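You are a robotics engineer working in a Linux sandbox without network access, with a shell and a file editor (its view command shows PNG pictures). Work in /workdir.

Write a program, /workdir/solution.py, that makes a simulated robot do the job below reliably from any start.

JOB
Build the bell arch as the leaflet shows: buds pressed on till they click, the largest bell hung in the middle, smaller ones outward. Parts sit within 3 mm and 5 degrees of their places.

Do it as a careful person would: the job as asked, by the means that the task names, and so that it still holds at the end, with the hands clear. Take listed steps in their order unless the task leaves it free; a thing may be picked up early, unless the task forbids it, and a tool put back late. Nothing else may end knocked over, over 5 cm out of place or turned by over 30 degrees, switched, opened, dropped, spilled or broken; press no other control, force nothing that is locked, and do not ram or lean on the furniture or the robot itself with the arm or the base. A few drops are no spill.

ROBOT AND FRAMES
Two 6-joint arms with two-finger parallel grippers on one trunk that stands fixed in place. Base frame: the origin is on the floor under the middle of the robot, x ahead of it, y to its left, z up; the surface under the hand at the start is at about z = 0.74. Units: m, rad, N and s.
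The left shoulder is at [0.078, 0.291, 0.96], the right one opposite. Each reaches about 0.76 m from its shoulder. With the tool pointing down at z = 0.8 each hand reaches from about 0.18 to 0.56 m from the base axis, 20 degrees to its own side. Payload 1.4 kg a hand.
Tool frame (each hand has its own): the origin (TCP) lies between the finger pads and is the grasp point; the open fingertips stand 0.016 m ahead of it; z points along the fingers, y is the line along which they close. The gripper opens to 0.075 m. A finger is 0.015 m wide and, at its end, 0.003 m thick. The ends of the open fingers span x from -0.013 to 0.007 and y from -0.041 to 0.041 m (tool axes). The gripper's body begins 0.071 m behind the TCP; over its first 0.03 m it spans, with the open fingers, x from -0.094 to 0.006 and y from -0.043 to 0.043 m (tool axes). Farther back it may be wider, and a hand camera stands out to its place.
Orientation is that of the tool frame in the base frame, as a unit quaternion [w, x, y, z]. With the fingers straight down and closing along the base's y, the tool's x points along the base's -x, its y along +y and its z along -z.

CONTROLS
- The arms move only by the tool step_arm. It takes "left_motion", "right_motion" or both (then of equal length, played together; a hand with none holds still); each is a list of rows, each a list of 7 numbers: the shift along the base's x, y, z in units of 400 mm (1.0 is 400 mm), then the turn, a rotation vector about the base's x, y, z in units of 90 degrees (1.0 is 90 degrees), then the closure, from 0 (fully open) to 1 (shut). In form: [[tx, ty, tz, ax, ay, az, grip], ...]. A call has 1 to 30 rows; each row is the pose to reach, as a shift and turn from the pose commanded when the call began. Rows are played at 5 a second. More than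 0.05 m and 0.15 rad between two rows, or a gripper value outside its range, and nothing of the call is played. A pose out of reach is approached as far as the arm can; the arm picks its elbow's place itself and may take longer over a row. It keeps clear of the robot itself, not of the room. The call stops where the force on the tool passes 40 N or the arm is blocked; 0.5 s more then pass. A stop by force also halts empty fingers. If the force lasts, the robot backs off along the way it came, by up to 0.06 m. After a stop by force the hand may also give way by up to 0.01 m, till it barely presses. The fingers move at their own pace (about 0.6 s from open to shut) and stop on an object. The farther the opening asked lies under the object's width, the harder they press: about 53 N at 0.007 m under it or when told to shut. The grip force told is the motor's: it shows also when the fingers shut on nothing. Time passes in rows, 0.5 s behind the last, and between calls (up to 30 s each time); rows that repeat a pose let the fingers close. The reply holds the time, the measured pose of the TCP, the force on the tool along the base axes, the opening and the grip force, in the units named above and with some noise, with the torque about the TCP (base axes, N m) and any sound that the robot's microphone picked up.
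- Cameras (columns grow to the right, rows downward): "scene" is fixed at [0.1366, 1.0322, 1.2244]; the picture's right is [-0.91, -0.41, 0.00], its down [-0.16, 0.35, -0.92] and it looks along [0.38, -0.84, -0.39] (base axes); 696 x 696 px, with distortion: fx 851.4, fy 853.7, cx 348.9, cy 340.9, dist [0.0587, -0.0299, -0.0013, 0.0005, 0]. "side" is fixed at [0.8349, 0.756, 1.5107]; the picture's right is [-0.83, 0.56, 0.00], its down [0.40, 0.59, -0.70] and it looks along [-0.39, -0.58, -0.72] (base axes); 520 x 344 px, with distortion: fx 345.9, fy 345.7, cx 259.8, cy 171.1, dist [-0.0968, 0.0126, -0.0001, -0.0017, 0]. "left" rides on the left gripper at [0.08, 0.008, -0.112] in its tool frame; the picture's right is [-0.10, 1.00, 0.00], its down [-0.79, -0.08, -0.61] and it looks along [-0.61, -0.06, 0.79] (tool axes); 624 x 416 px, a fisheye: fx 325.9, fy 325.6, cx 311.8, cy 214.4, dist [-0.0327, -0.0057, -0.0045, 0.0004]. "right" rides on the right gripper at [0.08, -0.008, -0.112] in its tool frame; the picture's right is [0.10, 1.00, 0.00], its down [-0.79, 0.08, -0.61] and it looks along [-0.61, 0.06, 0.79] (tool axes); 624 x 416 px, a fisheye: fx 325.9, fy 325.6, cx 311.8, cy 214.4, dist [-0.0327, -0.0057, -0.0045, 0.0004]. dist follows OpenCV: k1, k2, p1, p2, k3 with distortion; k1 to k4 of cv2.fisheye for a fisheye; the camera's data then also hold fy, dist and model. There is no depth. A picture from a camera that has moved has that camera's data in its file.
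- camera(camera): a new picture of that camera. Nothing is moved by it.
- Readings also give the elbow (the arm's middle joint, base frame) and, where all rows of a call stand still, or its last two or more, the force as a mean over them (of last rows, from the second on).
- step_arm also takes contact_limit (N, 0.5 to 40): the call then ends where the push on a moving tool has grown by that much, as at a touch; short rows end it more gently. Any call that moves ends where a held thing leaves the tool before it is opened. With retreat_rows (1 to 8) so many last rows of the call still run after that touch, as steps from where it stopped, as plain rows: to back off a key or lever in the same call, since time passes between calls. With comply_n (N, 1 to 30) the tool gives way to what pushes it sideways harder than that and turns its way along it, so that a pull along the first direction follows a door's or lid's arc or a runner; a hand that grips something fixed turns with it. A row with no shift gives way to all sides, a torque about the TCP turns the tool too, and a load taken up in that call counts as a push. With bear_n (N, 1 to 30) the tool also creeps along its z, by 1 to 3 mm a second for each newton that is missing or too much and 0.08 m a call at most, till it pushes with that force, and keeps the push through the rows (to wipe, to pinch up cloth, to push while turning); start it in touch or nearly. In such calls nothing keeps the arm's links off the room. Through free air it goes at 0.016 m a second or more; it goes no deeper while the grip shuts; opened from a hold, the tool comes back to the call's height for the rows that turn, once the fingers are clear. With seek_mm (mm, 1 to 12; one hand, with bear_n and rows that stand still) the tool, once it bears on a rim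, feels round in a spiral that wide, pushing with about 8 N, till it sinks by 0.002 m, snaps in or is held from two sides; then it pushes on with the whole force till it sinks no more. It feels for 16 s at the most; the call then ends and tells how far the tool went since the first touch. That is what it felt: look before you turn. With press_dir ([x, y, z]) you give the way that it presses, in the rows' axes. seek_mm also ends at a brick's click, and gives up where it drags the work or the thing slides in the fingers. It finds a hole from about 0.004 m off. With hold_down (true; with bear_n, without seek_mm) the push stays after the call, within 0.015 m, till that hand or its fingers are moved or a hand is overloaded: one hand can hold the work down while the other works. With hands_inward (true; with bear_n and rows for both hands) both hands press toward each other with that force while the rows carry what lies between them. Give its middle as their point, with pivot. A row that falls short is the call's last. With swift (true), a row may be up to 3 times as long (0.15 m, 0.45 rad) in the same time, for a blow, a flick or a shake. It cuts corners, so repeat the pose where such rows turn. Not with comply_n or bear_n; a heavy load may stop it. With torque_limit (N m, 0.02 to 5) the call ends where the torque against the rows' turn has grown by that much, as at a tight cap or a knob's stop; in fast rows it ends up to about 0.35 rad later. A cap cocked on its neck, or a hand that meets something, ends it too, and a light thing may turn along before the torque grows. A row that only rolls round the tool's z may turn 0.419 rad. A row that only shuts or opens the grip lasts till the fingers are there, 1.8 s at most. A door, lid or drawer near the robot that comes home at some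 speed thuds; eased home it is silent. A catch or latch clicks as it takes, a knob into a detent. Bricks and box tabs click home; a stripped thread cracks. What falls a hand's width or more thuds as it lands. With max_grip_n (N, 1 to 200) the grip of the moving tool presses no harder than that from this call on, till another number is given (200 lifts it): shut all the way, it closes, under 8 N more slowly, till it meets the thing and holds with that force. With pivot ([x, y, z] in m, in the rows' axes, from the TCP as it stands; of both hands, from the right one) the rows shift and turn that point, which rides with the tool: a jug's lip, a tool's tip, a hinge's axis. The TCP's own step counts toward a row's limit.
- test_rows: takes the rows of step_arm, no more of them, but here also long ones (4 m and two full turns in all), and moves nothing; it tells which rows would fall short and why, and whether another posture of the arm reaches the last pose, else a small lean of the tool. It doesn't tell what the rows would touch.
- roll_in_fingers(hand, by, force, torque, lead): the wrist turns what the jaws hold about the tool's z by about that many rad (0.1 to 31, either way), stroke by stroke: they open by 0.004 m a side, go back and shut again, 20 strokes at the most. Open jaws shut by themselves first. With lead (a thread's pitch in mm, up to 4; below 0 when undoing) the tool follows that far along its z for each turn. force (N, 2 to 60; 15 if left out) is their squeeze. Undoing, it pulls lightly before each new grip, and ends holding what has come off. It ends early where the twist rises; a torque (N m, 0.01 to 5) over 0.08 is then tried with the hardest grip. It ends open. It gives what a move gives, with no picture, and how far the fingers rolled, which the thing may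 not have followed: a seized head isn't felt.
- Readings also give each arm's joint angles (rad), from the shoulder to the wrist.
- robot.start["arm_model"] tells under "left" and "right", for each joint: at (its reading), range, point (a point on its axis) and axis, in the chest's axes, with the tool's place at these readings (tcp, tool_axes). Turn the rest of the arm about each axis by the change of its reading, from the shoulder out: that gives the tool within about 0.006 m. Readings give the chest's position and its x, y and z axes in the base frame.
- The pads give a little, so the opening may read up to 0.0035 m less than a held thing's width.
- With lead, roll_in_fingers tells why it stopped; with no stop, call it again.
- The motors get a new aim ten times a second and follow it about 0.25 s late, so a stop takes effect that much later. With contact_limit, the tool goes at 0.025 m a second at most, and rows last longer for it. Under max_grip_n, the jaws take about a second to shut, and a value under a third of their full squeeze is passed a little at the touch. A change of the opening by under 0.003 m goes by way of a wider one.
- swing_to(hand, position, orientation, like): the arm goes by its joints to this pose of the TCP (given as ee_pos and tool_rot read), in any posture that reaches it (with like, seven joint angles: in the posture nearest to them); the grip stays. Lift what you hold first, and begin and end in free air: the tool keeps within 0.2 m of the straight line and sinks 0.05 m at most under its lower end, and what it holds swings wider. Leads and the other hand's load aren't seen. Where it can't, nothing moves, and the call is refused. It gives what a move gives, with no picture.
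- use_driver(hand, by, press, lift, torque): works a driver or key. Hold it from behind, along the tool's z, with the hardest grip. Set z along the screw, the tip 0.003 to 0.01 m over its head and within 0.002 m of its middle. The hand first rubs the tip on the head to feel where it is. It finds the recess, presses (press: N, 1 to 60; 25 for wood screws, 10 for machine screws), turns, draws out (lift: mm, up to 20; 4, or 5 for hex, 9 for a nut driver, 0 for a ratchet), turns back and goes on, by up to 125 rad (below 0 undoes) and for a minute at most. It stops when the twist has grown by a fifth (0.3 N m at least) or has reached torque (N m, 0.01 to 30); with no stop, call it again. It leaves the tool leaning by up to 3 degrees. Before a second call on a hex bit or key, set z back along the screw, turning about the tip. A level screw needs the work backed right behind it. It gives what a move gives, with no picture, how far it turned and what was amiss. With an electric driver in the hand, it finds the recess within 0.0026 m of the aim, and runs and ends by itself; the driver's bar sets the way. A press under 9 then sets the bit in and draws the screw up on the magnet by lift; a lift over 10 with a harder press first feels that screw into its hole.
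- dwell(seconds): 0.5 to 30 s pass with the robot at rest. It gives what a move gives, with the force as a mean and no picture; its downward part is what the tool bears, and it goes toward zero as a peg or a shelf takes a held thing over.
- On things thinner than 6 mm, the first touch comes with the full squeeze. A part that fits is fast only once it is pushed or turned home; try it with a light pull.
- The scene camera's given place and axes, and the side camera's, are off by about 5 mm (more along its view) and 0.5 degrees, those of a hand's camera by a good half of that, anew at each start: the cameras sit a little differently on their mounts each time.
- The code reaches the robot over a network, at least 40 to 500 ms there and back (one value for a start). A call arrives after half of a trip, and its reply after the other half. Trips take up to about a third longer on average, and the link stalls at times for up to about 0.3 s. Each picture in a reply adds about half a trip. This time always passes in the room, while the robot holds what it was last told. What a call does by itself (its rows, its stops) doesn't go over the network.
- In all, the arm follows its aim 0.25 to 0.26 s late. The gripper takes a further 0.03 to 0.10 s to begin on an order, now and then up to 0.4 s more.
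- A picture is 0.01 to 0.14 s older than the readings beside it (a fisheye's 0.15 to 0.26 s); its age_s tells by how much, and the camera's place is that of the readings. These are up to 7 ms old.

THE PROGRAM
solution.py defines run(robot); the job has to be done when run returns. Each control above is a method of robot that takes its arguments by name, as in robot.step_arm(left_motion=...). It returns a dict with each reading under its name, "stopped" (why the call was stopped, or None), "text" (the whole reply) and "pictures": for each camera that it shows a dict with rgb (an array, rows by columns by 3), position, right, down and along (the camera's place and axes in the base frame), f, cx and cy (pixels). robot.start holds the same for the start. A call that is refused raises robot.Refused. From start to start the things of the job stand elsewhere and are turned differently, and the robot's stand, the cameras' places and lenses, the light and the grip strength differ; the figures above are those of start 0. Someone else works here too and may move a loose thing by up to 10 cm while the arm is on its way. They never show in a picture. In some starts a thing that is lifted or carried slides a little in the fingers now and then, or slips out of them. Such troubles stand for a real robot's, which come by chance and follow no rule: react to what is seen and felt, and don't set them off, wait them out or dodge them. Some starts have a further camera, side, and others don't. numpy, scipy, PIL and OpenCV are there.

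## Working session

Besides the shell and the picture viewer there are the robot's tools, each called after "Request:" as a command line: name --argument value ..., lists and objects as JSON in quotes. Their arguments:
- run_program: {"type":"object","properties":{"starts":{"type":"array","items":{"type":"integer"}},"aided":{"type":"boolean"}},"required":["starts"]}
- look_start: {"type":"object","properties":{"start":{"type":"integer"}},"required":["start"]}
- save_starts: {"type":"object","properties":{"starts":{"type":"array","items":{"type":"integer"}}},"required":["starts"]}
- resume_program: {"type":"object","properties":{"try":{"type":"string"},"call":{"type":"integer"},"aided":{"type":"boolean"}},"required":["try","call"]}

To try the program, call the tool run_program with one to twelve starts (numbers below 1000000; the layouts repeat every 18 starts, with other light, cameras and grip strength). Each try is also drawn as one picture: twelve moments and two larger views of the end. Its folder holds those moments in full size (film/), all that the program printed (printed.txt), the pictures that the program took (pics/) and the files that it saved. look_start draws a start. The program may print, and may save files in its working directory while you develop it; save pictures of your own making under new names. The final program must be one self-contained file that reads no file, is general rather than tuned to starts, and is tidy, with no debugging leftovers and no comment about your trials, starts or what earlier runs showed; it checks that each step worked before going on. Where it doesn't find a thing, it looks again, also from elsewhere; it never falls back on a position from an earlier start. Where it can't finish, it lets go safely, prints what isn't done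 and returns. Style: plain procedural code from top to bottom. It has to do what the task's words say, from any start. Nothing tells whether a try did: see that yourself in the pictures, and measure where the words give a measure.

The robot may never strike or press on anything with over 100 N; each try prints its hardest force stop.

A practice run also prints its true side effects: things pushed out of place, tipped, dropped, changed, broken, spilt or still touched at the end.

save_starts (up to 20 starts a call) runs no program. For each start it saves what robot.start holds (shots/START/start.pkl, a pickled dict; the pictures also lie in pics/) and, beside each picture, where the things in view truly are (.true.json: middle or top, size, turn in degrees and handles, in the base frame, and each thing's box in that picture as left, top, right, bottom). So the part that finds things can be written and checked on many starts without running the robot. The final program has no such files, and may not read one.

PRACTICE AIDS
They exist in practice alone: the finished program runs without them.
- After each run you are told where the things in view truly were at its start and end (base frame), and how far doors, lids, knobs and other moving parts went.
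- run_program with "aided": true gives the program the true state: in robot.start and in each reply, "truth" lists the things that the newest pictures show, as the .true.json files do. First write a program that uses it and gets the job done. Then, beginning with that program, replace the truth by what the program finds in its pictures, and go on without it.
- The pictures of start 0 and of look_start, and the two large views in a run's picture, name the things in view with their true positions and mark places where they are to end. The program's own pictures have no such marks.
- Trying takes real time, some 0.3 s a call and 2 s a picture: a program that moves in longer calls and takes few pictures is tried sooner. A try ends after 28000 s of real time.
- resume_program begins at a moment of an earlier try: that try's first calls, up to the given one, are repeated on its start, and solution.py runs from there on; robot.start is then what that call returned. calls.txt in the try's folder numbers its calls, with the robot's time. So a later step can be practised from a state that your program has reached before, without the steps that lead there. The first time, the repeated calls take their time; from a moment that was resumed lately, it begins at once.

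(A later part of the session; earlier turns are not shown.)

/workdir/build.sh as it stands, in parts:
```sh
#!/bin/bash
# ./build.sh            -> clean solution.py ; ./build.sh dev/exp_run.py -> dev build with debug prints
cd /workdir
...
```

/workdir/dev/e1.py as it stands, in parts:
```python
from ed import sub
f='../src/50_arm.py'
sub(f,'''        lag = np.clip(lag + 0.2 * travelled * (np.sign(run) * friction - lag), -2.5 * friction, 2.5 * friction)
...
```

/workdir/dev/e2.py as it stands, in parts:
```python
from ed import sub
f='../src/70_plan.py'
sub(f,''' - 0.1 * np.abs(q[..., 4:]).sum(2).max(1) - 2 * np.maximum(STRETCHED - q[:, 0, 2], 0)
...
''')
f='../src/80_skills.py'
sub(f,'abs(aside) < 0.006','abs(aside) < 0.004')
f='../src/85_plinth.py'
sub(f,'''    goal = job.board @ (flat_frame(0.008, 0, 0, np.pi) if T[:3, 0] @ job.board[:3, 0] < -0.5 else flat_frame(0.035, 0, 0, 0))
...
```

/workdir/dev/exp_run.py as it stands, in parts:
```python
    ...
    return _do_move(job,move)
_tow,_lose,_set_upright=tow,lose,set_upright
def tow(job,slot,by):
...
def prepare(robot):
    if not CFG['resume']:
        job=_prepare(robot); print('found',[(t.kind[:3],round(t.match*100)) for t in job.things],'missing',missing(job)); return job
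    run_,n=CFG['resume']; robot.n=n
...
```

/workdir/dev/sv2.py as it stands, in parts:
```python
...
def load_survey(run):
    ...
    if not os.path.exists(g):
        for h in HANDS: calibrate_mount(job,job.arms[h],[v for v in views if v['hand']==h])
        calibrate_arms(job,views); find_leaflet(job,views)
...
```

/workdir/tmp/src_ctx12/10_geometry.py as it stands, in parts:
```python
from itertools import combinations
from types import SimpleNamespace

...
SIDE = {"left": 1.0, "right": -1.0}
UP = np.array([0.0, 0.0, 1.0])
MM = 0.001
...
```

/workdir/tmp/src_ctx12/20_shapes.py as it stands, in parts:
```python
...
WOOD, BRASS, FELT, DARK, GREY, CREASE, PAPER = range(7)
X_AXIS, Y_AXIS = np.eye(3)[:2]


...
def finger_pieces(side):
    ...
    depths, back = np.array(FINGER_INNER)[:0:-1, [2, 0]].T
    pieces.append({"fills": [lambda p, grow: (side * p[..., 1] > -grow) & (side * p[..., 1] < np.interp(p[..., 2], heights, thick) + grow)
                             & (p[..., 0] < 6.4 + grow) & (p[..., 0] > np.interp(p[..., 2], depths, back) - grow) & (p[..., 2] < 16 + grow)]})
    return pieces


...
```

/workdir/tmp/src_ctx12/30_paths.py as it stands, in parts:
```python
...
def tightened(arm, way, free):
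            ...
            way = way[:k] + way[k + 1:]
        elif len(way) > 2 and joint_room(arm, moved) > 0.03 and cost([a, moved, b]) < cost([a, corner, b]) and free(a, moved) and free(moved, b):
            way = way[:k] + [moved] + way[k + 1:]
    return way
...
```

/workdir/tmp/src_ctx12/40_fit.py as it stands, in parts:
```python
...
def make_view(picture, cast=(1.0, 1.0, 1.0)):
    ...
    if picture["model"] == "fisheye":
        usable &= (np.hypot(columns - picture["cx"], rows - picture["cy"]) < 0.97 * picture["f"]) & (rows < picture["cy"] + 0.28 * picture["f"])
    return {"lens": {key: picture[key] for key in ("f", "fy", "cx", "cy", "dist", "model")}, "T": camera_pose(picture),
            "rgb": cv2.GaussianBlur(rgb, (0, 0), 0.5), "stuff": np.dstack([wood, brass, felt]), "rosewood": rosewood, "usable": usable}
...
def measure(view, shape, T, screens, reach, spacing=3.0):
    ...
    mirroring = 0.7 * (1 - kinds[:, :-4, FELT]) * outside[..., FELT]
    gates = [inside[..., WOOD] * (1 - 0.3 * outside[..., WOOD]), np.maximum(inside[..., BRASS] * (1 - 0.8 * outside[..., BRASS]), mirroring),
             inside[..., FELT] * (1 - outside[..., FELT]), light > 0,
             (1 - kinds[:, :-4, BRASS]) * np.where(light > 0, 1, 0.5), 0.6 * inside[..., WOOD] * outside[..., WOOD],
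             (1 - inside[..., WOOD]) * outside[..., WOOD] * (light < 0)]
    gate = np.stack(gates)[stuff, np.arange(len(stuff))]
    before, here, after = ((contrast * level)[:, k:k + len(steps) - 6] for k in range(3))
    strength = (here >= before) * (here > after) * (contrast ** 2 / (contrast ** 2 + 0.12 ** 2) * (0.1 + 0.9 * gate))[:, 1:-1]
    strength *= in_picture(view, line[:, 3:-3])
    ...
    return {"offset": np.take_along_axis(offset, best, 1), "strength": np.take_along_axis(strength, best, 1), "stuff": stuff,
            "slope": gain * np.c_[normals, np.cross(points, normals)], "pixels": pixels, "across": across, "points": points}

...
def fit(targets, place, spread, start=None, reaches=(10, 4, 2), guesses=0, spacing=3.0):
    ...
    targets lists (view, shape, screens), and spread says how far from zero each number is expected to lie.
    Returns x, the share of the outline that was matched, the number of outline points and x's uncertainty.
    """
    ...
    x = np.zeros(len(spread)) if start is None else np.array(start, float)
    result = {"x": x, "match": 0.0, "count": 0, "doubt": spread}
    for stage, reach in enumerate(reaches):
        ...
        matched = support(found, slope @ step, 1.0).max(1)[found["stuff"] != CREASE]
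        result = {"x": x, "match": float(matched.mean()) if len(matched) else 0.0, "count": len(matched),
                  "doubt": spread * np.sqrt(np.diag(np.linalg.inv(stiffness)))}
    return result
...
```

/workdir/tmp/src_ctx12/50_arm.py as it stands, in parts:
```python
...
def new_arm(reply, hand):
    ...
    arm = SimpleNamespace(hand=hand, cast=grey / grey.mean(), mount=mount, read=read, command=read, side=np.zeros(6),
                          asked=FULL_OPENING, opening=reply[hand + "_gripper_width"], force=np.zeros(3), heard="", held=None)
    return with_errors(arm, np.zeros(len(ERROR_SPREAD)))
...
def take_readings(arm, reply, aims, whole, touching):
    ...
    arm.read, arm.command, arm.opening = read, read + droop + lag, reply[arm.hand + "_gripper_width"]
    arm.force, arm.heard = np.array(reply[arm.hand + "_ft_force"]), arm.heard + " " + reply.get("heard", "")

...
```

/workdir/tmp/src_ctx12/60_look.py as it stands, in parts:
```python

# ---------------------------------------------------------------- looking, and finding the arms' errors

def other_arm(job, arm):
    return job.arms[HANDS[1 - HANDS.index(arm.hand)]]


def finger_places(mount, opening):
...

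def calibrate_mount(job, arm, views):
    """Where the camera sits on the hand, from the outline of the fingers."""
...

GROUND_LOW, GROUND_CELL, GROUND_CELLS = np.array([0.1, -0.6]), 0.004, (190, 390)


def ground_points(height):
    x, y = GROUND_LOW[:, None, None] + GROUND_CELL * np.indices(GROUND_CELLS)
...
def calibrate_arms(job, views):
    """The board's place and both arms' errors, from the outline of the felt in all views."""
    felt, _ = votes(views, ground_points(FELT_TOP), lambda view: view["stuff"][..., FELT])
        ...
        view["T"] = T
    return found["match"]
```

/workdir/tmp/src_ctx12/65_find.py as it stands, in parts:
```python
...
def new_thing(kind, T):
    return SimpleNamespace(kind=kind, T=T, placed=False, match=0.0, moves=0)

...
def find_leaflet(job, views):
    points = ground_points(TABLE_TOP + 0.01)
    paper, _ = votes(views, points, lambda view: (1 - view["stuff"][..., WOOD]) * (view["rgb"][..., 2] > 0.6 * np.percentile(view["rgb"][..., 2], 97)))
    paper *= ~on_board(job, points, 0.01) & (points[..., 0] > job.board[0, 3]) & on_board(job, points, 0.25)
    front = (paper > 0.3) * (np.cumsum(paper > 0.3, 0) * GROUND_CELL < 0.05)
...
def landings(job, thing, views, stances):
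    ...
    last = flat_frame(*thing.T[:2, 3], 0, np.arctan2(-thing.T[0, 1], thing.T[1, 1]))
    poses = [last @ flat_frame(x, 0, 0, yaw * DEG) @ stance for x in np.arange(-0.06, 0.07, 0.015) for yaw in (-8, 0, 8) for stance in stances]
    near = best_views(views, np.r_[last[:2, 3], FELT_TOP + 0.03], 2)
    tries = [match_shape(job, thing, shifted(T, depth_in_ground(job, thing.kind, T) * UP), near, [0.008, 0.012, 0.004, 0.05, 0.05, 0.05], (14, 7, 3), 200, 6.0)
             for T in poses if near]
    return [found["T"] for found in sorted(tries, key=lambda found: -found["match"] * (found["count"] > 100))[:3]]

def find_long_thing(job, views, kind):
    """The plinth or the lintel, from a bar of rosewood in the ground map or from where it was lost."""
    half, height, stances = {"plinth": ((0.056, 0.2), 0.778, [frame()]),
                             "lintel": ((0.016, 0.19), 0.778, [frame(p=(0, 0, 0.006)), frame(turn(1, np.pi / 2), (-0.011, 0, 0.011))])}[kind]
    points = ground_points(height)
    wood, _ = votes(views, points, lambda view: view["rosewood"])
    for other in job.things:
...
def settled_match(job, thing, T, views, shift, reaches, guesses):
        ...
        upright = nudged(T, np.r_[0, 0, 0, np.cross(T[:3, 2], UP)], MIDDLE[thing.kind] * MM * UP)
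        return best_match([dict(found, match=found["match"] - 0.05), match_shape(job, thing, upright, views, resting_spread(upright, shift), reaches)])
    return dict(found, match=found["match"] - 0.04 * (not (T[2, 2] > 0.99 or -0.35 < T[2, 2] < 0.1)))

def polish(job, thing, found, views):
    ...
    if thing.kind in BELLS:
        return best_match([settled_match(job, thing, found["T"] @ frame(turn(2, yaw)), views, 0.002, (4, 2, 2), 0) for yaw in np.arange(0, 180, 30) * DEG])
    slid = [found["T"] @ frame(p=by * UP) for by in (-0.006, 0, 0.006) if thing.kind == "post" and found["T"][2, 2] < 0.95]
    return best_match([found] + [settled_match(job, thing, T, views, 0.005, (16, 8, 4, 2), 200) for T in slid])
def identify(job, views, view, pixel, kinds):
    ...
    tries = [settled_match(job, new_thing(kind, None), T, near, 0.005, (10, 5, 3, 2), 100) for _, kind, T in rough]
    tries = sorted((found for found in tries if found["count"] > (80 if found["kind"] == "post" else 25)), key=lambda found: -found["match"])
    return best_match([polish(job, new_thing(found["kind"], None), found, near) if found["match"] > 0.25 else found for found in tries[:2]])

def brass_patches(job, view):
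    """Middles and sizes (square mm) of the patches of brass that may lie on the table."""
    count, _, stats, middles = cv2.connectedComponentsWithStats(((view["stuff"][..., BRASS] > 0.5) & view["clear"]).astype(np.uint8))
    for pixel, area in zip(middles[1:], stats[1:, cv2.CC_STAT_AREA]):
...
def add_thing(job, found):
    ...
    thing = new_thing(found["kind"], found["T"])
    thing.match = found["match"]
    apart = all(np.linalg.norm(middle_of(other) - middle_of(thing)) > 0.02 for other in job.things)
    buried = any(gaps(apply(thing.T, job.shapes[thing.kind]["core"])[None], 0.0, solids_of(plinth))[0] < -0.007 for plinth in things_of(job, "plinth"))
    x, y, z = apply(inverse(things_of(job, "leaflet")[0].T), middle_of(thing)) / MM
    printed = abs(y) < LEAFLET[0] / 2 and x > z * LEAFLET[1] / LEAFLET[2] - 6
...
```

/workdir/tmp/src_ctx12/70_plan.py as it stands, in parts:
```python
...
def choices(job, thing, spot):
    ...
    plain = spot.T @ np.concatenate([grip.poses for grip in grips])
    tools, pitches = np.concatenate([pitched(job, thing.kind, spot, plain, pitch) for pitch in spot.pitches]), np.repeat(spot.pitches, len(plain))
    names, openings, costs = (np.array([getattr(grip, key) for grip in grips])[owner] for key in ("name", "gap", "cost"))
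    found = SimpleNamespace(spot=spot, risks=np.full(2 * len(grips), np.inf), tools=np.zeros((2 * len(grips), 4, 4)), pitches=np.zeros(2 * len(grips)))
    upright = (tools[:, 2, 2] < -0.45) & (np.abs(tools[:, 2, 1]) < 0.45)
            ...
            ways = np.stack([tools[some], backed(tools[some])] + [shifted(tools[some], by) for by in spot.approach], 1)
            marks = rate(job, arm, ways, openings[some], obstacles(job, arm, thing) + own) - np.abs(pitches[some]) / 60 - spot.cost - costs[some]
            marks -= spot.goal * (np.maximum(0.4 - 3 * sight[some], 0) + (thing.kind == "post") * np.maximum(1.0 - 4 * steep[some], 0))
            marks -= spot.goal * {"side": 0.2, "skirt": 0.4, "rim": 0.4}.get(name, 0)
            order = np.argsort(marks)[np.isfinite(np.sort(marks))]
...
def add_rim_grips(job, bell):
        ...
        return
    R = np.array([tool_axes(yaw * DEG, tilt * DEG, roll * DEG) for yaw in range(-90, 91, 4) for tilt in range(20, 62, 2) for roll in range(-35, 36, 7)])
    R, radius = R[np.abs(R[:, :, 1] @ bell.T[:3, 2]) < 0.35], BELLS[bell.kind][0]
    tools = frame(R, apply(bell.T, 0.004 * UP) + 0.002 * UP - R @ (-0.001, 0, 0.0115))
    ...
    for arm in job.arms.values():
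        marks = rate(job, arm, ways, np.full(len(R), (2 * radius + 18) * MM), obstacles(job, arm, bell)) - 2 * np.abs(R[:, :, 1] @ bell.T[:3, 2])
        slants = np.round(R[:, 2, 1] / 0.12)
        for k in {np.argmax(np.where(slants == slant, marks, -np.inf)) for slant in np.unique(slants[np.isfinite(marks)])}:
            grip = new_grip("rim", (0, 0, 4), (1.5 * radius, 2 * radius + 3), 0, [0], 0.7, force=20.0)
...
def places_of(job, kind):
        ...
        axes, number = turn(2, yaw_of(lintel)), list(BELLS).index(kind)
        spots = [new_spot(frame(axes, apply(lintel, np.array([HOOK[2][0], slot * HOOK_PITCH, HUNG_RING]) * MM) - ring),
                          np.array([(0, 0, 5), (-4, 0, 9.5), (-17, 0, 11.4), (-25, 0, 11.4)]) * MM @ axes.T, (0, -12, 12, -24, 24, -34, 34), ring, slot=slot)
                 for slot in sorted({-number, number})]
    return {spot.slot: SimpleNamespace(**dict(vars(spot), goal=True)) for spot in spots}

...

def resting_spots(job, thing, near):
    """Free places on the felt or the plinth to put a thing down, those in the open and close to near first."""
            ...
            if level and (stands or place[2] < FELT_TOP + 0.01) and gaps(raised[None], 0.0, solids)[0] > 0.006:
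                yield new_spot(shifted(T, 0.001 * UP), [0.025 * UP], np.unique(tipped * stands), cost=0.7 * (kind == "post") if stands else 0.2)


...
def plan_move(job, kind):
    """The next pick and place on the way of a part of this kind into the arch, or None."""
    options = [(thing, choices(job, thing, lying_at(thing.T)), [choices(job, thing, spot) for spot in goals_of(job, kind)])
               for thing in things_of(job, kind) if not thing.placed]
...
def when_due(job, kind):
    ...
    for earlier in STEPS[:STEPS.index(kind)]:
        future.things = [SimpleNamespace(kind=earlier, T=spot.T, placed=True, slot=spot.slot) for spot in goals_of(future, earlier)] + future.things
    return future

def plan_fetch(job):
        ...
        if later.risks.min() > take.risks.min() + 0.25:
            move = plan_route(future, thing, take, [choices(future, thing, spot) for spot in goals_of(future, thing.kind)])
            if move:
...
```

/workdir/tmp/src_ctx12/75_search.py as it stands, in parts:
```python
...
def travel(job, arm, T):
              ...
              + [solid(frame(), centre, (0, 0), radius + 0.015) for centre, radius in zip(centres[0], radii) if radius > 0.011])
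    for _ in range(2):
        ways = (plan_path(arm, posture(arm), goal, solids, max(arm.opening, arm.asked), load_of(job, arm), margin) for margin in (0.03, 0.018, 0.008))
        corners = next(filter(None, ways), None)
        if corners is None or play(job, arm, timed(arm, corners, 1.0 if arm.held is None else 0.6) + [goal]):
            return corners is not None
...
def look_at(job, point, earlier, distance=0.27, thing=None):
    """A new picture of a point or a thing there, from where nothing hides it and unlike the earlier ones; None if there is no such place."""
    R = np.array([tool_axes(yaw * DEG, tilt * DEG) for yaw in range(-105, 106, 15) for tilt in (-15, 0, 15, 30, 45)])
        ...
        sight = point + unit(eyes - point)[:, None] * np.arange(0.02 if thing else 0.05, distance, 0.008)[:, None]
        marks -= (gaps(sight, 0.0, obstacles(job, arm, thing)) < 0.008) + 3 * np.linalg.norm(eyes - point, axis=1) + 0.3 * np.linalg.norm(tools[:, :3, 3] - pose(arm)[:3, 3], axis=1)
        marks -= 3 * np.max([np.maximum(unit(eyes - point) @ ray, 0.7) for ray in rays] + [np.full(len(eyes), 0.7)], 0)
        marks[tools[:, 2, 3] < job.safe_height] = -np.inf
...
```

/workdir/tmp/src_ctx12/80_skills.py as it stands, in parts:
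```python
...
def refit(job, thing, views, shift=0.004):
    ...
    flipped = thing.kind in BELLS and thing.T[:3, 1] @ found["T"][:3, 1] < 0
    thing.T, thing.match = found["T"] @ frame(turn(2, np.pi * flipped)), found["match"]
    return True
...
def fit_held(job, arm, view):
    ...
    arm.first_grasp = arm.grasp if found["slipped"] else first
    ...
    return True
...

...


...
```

```bash
cd /workdir/dev && cat > e3.py <<'EOF'
from ed import sub
f='../src/10_geometry.py'
sub(f,'''from itertools import combinations
''','''"""Builds the bell arch: two posts into the plinth, the lintel onto them, a bud onto each pin, and seven bells onto the hooks.

Things are found and followed by fitting their known shapes to the hand cameras' pictures. Each part goes to its place by the
least risky chain of picks and places, is lined up by sight, and is looked for at its place before the next one is fetched.
"""

from itertools import combinations
''')
sub(f,'UP = np.array([0.0, 0.0, 1.0])','X_AXIS, Y_AXIS, UP = np.eye(3)')
f='../src/20_shapes.py'
sub(f,'X_AXIS, Y_AXIS = np.eye(3)[:2]\n','')
sub(f,'''    pieces.append({"fills": [lambda p, grow: (side * p[..., 1] > -grow) & (side * p[..., 1] < np.interp(p[..., 2], heights, thick) + grow)
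                             & (p[..., 0] < 6.4 + grow) & (p[..., 0] > np.interp(p[..., 2], depths, back) - grow) & (p[..., 2] < 16 + grow)]})
    return pieces
''','''
    def fill(p, grow):
        x, y, z = p[..., 0], side * p[..., 1], p[..., 2]
        return ((y > -grow) & (y < np.interp(z, heights, thick) + grow)
                & (x < 6.4 + grow) & (x > np.interp(z, depths, back) - grow) & (z < 16 + grow))

    return pieces + [{"fills": [fill]}]
''')
f='../src/30_paths.py'
sub(f,'''        elif len(way) > 2 and joint_room(arm, moved) > 0.03 and cost([a, moved, b]) < cost([a, corner, b]) and free(a, moved) and free(moved, b):
''','''        elif (len(way) > 2 and joint_room(arm, moved) > 0.03 and cost([a, moved, b]) < cost([a, corner, b])
              and free(a, moved) and free(moved, b)):
''')
f='../src/40_fit.py'
sub(f,'''        usable &= (np.hypot(columns - picture["cx"], rows - picture["cy"]) < 0.97 * picture["f"]) & (rows < picture["cy"] + 0.28 * picture["f"])
''','''        usable &= np.hypot(columns - picture["cx"], rows - picture["cy"]) < 0.97 * picture["f"]
        usable &= rows < picture["cy"] + 0.28 * picture["f"]
''')
sub(f,'''    gates = [inside[..., WOOD] * (1 - 0.3 * outside[..., WOOD]), np.maximum(inside[..., BRASS] * (1 - 0.8 * outside[..., BRASS]), mirroring),
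             inside[..., FELT] * (1 - outside[..., FELT]), light > 0,
             (1 - kinds[:, :-4, BRASS]) * np.where(light > 0, 1, 0.5), 0.6 * inside[..., WOOD] * outside[..., WOOD],
''','''    gates = [inside[..., WOOD] * (1 - 0.3 * outside[..., WOOD]),
             np.maximum(inside[..., BRASS] * (1 - 0.8 * outside[..., BRASS]), mirroring),
             inside[..., FELT] * (1 - outside[..., FELT]),
             light > 0,
             (1 - kinds[:, :-4, BRASS]) * np.where(light > 0, 1, 0.5),
             0.6 * inside[..., WOOD] * outside[..., WOOD],
''')
sub(f,', "pixels": pixels, "across": across, "points": points}','}')
sub(f,"Returns x, the share of the outline that was matched, the number of outline points and x's uncertainty.","Returns x, the share of the outline that was matched and the number of outline points.")
sub(f,''', "count": 0, "doubt": spread}''',''', "count": 0}''')
sub(f,'''"count": len(matched),
                  "doubt": spread * np.sqrt(np.diag(np.linalg.inv(stiffness)))}''','''"count": len(matched)}''')
f='../src/50_arm.py'
sub(f,'force=np.zeros(3), heard','heard')
sub(f,'''    arm.force, arm.heard = np.array(reply[arm.hand + "_ft_force"]), arm.heard + " " + reply.get("heard", "")''','''    arm.heard += " " + reply.get("heard", "")''')
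f='../src/60_look.py'
sub(f,'def calibrate_mount(job, arm, views)','def calibrate_mount(arm, views)')
sub(f,'''GROUND_LOW, GROUND_CELL, GROUND_CELLS = np.array([0.1, -0.6]), 0.004, (190, 390)


''','')
sub(f,'''finding the arms' errors

''','''finding the arms' errors

GROUND_LOW, GROUND_CELL, GROUND_CELLS = np.array([0.1, -0.6]), 0.004, (190, 390)


''')
sub(f,'''from the outline of the felt in all views."""''','''from the outline of the felt in all views. False if that outline does not fit."""''')
sub(f,'''    return found["match"]''','''    return found["match"] > 0.25''')
f='../src/65_find.py'
sub(f,'placed=False, match=0.0, moves=0','placed=False, moves=0')
sub(f,'''    thing.match = found["match"]\n''','')
sub(f,'''    points = ground_points(TABLE_TOP + 0.01)
    paper, _ = votes(views, points, lambda view: (1 - view["stuff"][..., WOOD]) * (view["rgb"][..., 2] > 0.6 * np.percentile(view["rgb"][..., 2], 97)))
''','''    """The card that stands behind the board, which the hands have to keep clear of."""
    def whiteness(view):
        blue = view["rgb"][..., 2]
        return (1 - view["stuff"][..., WOOD]) * (blue > 0.6 * np.percentile(blue, 97))

    points = ground_points(TABLE_TOP + 0.01)
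    paper, _ = votes(views, points, whiteness)
''')
sub(f,'''    poses = [last @ flat_frame(x, 0, 0, yaw * DEG) @ stance for x in np.arange(-0.06, 0.07, 0.015) for yaw in (-8, 0, 8) for stance in stances]
    near = best_views(views, np.r_[last[:2, 3], FELT_TOP + 0.03], 2)
    tries = [match_shape(job, thing, shifted(T, depth_in_ground(job, thing.kind, T) * UP), near, [0.008, 0.012, 0.004, 0.05, 0.05, 0.05], (14, 7, 3), 200, 6.0)
''','''    poses = [last @ flat_frame(x, 0, 0, yaw * DEG) @ stance
             for x in np.arange(-0.06, 0.07, 0.015) for yaw in (-8, 0, 8) for stance in stances]
    near, spread = best_views(views, np.r_[last[:2, 3], FELT_TOP + 0.03], 2), [0.008, 0.012, 0.004, 0.05, 0.05, 0.05]
    tries = [match_shape(job, thing, shifted(T, depth_in_ground(job, thing.kind, T) * UP), near, spread, (14, 7, 3), 200, 6.0)
''')
sub(f,'''    half, height, stances = {"plinth": ((0.056, 0.2), 0.778, [frame()]),
                             "lintel": ((0.016, 0.19), 0.778, [frame(p=(0, 0, 0.006)), frame(turn(1, np.pi / 2), (-0.011, 0, 0.011))])}[kind]
    points = ground_points(height)
''','''    half, stances = {"plinth": ((0.056, 0.2), [frame()]),
                     "lintel": ((0.016, 0.19), [frame(p=(0, 0, 0.006)), frame(turn(1, np.pi / 2), (-0.011, 0, 0.011))])}[kind]
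    points = ground_points(FELT_TOP + 0.02)
''')
sub(f,'''        return best_match([dict(found, match=found["match"] - 0.05), match_shape(job, thing, upright, views, resting_spread(upright, shift), reaches)])
''','''        standing = match_shape(job, thing, upright, views, resting_spread(upright, shift), reaches)
        return best_match([dict(found, match=found["match"] - 0.05), standing])
''')
sub(f,'''        return best_match([settled_match(job, thing, found["T"] @ frame(turn(2, yaw)), views, 0.002, (4, 2, 2), 0) for yaw in np.arange(0, 180, 30) * DEG])
''','''        turned = found["T"] @ frame(turn(2, np.arange(0, 180, 30) * DEG))
        return best_match([settled_match(job, thing, T, views, 0.002, (4, 2, 2), 0) for T in turned])
''')
sub(f,'''    tries = sorted((found for found in tries if found["count"] > (80 if found["kind"] == "post" else 25)), key=lambda found: -found["match"])
''','''    tries = [found for found in tries if found["count"] > (80 if found["kind"] == "post" else 25)]
    tries.sort(key=lambda found: -found["match"])
''')
sub(f,'''    buried = any(gaps(apply(thing.T, job.shapes[thing.kind]["core"])[None], 0.0, solids_of(plinth))[0] < -0.007 for plinth in things_of(job, "plinth"))
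''','''    core = apply(thing.T, job.shapes[thing.kind]["core"])
    buried = any(gaps(core[None], 0.0, solids_of(plinth))[0] < -0.007 for plinth in things_of(job, "plinth"))
''')
sub(f,'    count, _, stats, middles = cv2','    _, _, stats, middles = cv2')
f='../src/70_plan.py'
sub(f,'''    tools, pitches = np.concatenate([pitched(job, thing.kind, spot, plain, pitch) for pitch in spot.pitches]), np.repeat(spot.pitches, len(plain))
''','''    tools = np.concatenate([pitched(job, thing.kind, spot, plain, pitch) for pitch in spot.pitches])
    pitches, count = np.repeat(spot.pitches, len(plain)), 2 * len(grips)
''')
sub(f,'risks=np.full(2 * len(grips), np.inf), tools=np.zeros((2 * len(grips), 4, 4)), pitches=np.zeros(2 * len(grips)))','risks=np.full(count, np.inf), tools=np.zeros((count, 4, 4)), pitches=np.zeros(count))')
sub(f,'''obstacles(job, arm, thing) + own) - np.abs(pitches[some]) / 60 - spot.cost - costs[some]
''','''obstacles(job, arm, thing) + own)
            marks -= np.abs(pitches[some]) / 60 + spot.cost + costs[some]
''')
sub(f,'''    R = np.array([tool_axes(yaw * DEG, tilt * DEG, roll * DEG) for yaw''','''    R = np.array([tool_axes(yaw * DEG, tilt * DEG, roll * DEG)
                  for yaw''')
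sub(f,'''obstacles(job, arm, bell)) - 2 * np.abs(R[:, :, 1] @ bell.T[:3, 2])
''','''obstacles(job, arm, bell))
        marks -= 2 * np.abs(R[:, :, 1] @ bell.T[:3, 2])
''')
sub(f,'''        spots = [new_spot(frame(axes, apply(lintel, np.array([HOOK[2][0], slot * HOOK_PITCH, HUNG_RING]) * MM) - ring),
                          np.array([(0, 0, 5), (-4, 0, 9.5), (-17, 0, 11.4), (-25, 0, 11.4)]) * MM @ axes.T, (0, -12, 12, -24, 24, -34, 34), ring, slot=slot)
                 for slot in sorted({-number, number})]
''','''        way = np.array([(0, 0, 5), (-4, 0, 9.5), (-17, 0, 11.4), (-25, 0, 11.4)]) * MM @ axes.T
        spots = [new_spot(frame(axes, apply(lintel, np.array([HOOK[2][0], slot * HOOK_PITCH, HUNG_RING]) * MM) - ring),
                          way, (0, -12, 12, -24, 24, -34, 34), ring, slot=slot) for slot in sorted({-number, number})]
''')
sub(f,'''                yield new_spot(shifted(T, 0.001 * UP), [0.025 * UP], np.unique(tipped * stands), cost=0.7 * (kind == "post") if stands else 0.2)
''','''                cost = 0.7 * (kind == "post") if stands else 0.2
                yield new_spot(shifted(T, 0.001 * UP), [0.025 * UP], np.unique(tipped * stands), cost=cost)
''')
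sub(f,'''        future.things = [SimpleNamespace(kind=earlier, T=spot.T, placed=True, slot=spot.slot) for spot in goals_of(future, earlier)] + future.things
''','''        added = [SimpleNamespace(kind=earlier, T=spot.T, placed=True, slot=spot.slot) for spot in goals_of(future, earlier)]
        future.things = added + future.things
''')
sub(f,'''def resting_spots(job''','''def goal_choices(job, thing):
    return [choices(job, thing, spot) for spot in goals_of(job, thing.kind)]


def resting_spots(job''')
sub(f,'[choices(job, thing, spot) for spot in goals_of(job, kind)])','goal_choices(job, thing))')
sub(f,'[choices(future, thing, spot) for spot in goals_of(future, thing.kind)]','goal_choices(future, thing)')
f='../src/75_search.py'
sub(f,'''    for _ in range(2):
        ways = (plan_path(arm, posture(arm), goal, solids, max(arm.opening, arm.asked), load_of(job, arm), margin) for margin in (0.03, 0.018, 0.008))
''','''    for _ in range(2):
        ways = (plan_path(arm, posture(arm), goal, solids, max(arm.opening, arm.asked), load_of(job, arm), margin)
                for margin in (0.03, 0.018, 0.008))
''')
sub(f,"and unlike the earlier ones; None if there is no such place.","and unlike the earlier ones; or None.")
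sub(f,'''+ 3 * np.linalg.norm(eyes - point, axis=1) + 0.3 * np.linalg.norm(''','''+ 3 * np.linalg.norm(eyes - point, axis=1)
        marks -= 0.3 * np.linalg.norm(''')
f='../src/80_skills.py'
sub(f,'''    thing.T, thing.match = found["T"] @ frame(turn(2, np.pi * flipped)), found["match"]''','''    thing.T = found["T"] @ frame(turn(2, np.pi * flipped))''')
sub(f,'''    thing.T, thing.match = pose(arm) @ arm.grasp, found["match"]''','''    thing.T = pose(arm) @ arm.grasp''')
sub(f,'''        thing.T, thing.match = change(found["x"]) @ thing.T, found["match"]''','''        thing.T = change(found["x"]) @ thing.T''')
sub(f,', round(thing.match, 2))',')')
sub(f,', found["doubt"][6] / DEG)',')')
sub(f,'''    if not fit_body(job, view, arch_parts(job, "plinth", "post", "lintel"), arch_parts(job), point, [0.002, 0.002, 0.001, 0.004, 0.004, 0.008]):
''','''    wood = arch_parts(job, "plinth", "post", "lintel")
    if not fit_body(job, view, wood, arch_parts(job), point, [0.002, 0.002, 0.001, 0.004, 0.004, 0.008]):
''')
sub(f,'''    move.thing.T = shifted(move.spot.T, (middle_of(move.thing) - apply(move.spot.T, MIDDLE[move.thing.kind] * MM * UP)) * [1, 1, 0] * (not move.pitch))
''','''    beside = middle_of(move.thing) - apply(move.spot.T, MIDDLE[move.thing.kind] * MM * UP)
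    move.thing.T = shifted(move.spot.T, beside * [1, 1, 0] * (not move.pitch))
''')
sub(f,'CREST_CLEAR, TIP_BACK = 0.024, 0.013\n','''TIPPED, BEFORE_CREST, OVER_CREST = np.array([(13, 0, 0), (-24, 0, 0), (-24, 0, 30)]) * MM\n''')
sub(f,'(TIP_BACK * X_AXIS, -CREST_CLEAR * X_AXIS, 0.03 * UP - CREST_CLEAR * X_AXIS)','(TIPPED, BEFORE_CREST, OVER_CREST)')
sub(f,'shifted(local, 0.03 * UP - CREST_CLEAR * X_AXIS)','shifted(local, OVER_CREST)')
sub(f,'(plinth.T @ shifted(local, by * X_AXIS) for by in (-CREST_CLEAR, TIP_BACK))','plinth.T @ shifted(local, BEFORE_CREST), plinth.T @ shifted(local, TIPPED)')
f='../src/85_plinth.py'
sub(f,'''    return best_of(job, lambda arm: rate(job, arm, ways, np.full(len(local), WALL_GAP), solids) - 1.5 * np.abs(local[:, 2, 2] + 0.83), tools)
''','''    costs = 1.5 * np.abs(local[:, 2, 2] + 0.83)
    return best_of(job, lambda arm: rate(job, arm, ways, np.full(len(local), WALL_GAP), solids) - costs, tools)
''')
sub(f,'[choices(future, thing, spot) for spot in goals_of(future, thing.kind)]','goal_choices(future, thing)')
sub(f,'''        tries.append(match_shape(job, plinth, T, views, [0.004, 0.004, 0.002 + tilt / 15, tilt, tilt, 0.04], (24''','''        spread = [0.004, 0.004, 0.002 + tilt / 15, tilt, tilt, 0.04]
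        tries.append(match_shape(job, plinth, T, views, spread, (24''')
f='../src/90_main.py'
s=open(f).read(); a=s.index('def prepare'); b=s.index('def left_to_do')
open(f,'w').write(s[:a]+'''def prepare(robot):
    """Look the table over, find the arms' errors and find the things. Returns all that is known, or None if the board is not found."""
    shapes, arms = make_shapes(), {hand: new_arm(robot.start, hand) for hand in HANDS}
    job = SimpleNamespace(robot=robot, arms=arms, shapes=shapes, grips=usable_grips(shapes), things=[], refused=[], reserved=[],
                          lost=None, early=False, lean=np.inf, tows=0, clicks=0, safe_height=0.86)
    for _ in range(3):
        views = survey(job)
        for arm in job.arms.values():
            calibrate_mount(arm, [view for view in views if view["hand"] == arm.hand])
        if calibrate_arms(job, views):
            find_leaflet(job, views)
            find_things(job, views)
            return job
    return None


'''+s[b:])
sub(f,'''    job = prepare(robot)
''','''    job = prepare(robot)
    if job is None:
        print("Not done: the board was not found, so nothing was built")
        return
''')
f='exp_run.py'
sub(f,"(t.kind[:3],round(t.match*100))","(t.kind[:3],round(_M.get(id(t),0)*100))")
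sub(f,"_tow,_lose,","""_M={}; _add,_readings=add_thing,take_readings
def add_thing(job,found):
    k=len(job.things); _add(job,found)
    if len(job.things)>k: _M[id(job.things[-1])]=found['match']
def take_readings(arm,reply,*a):
    _readings(arm,reply,*a); arm.force=np.array(reply[arm.hand+'_ft_force'])
_tow,_lose,""")
sub('sv2.py','calibrate_mount(job,job.arms[h]','calibrate_mount(job.arms[h]')
EOF
python e3.py; cd ..; ./build.sh; python dev/unused.py; awk 'length>140' solution.py; grep -c "print(" solution.py; grep -n "print(" solution.py; cat dev/lib.py | head -20; grep -n "def compare" -A14 dev/t20.py
```

```text
2443 solution.py
undefined []
attrs only stored set()
key once _motion
5
2430:        print("Not done: the board was not found, so nothing was built")
2436:        print("Not done:", KIT[kind] - len(arch_parts(job, kind)), "of", KIT[kind], kind)
2439:            print("Not done: a", thing.kind, "was not seen at its place")
2441:        print("Not done: a bud came loose and did not click again")
2443:        print("Not done: the arch was not seen to stand upright")
import glob,os,sys,time,pickle
os.environ.setdefault('OMP_NUM_THREADS','1')
sys.path.insert(0,'/workdir/dev')
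for _f in sorted(glob.glob(''+os.environ.get("SRC","/workdir/src")+'/*.py')): exec(compile(open(_f).read(),_f,'exec'))
from util import sheet
from proxy import read
np.set_printoptions(precision=2,suppress=True,linewidth=170)
COL=[(0,255,0),(0,255,255),(255,255,0),(255,0,255),(255,128,0),(120,120,255),(255,0,0)]
def draw(view,items,K=2,crop=None,flip=True):
    im=cv2.resize((255*(view['rgb'].clip(0,255)/255.)**0.75).astype(np.uint8),None,fx=K,fy=K,interpolation=cv2.INTER_CUBIC); allp=[]
    for shape,T,screens in items:
        P,N,st,px=visible_outline(view,shape,T,screens); allp.append(px)
        for u,s in zip(px,st): cv2.circle(im,tuple(int(v) for v in (u+0.5)*K),0 if K<3 else 1,COL[s],-1)
    if crop:
        p=allp[0]; c=((p.min(0)+p.max(0))/2*K).astype(int) if len(p) else np.array([300,200])*K
        im=np.pad(im,((crop,crop),(crop,crop),(0,0)))[c[1]+crop//2:c[1]+crop//2+crop,c[0]+crop//2:c[0]+crop//2+crop]
    return im[::-1,::-1] if flip and view['lens']['model']=='fisheye' else im
def kind_of(name): return [k for k in ('large','medium','small','tiny','bud','post','lintel','plinth','board','leaflet','') if k in name][0]
7:def compare(job,truth):
8-    out=[]; used=set()
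9-    for t in job.things:
10-        c=[(np.linalg.norm(tcentre(t)-u['centre']),i) for i,u in enumerate(truth) if t.kind in u['name']]; d,i=min(c+[(9,0)]); used.add(i); u=truth[i]
11-        tilt=np.arccos(np.clip(t.T[2,2],-1,1))/DEG; dy=wrap(yaw_of(t.T)/DEG-90-u['yaw'],180 if t.kind in BELLS else 360) if t.kind not in('post','bud') and tilt<20 else 0
12-        bad=d>.006 or abs(tilt-u.get('tilt',0))>7 or abs(dy)>8
13-        out.append(f"{t.kind[:3]}{t.match*100:.0f}"+(f"[!d{d*1000:.0f} t{tilt:.0f}/{u.get('tilt',0)} y{dy:.0f}]" if bad else ''))
14-    return ' '.join(out)+' MISSING '+str(missing(job))*bool(missing(job))
15-if __name__=='__main__':
16-  for n in [int(a) for a in sys.argv[1:]] or sorted(RUNS):
17-    job,views,truth=load_job(n,SH); job.things=[]
18-    for h in HANDS: calibrate_mount(job,job.arms[h],[v for v in views if v['hand']==h])
19-    calibrate_arms(job,views); t0=time.time(); find_leaflet(job,views); t1=time.time(); find_things(job,views)
20-    print(n,f'{t1-t0:.0f}+{time.time()-t1:.0f}s',compare(job,truth),flush=True)
21-    pickle.dump((job.arms,job.board,job.things),open(f'../tmp/world{n}.pkl','wb'))Traceback (most recent call last):
  File "/workdir/dev/e3.py", line 215, in <module>
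    sub(f,"(t.kind[:3],round(t.match*100))","(t.kind[:3],round(_M.get(id(t),0)*100))")
    ~~~^^^^^^^^^^^^^^^^^^^^^^^^^^^^^^^^^^^^^^^^^^^^^^^^^^^^^^^^^^^^^^^^^^^^^^^^^^^^^^^
  File "/workdir/dev/ed.py", line 3, in sub
    s=open(f).read(); assert s.count(a)>=1,(f,a); assert c==0 or s.count(a)==c,(f,a,s.count(a)); open(f,'w').write(s.replace(a,b))
      ~~~~^^^
FileNotFoundError: [Errno 2] No such file or directory: '/workdir/src/exp_run.py'
```

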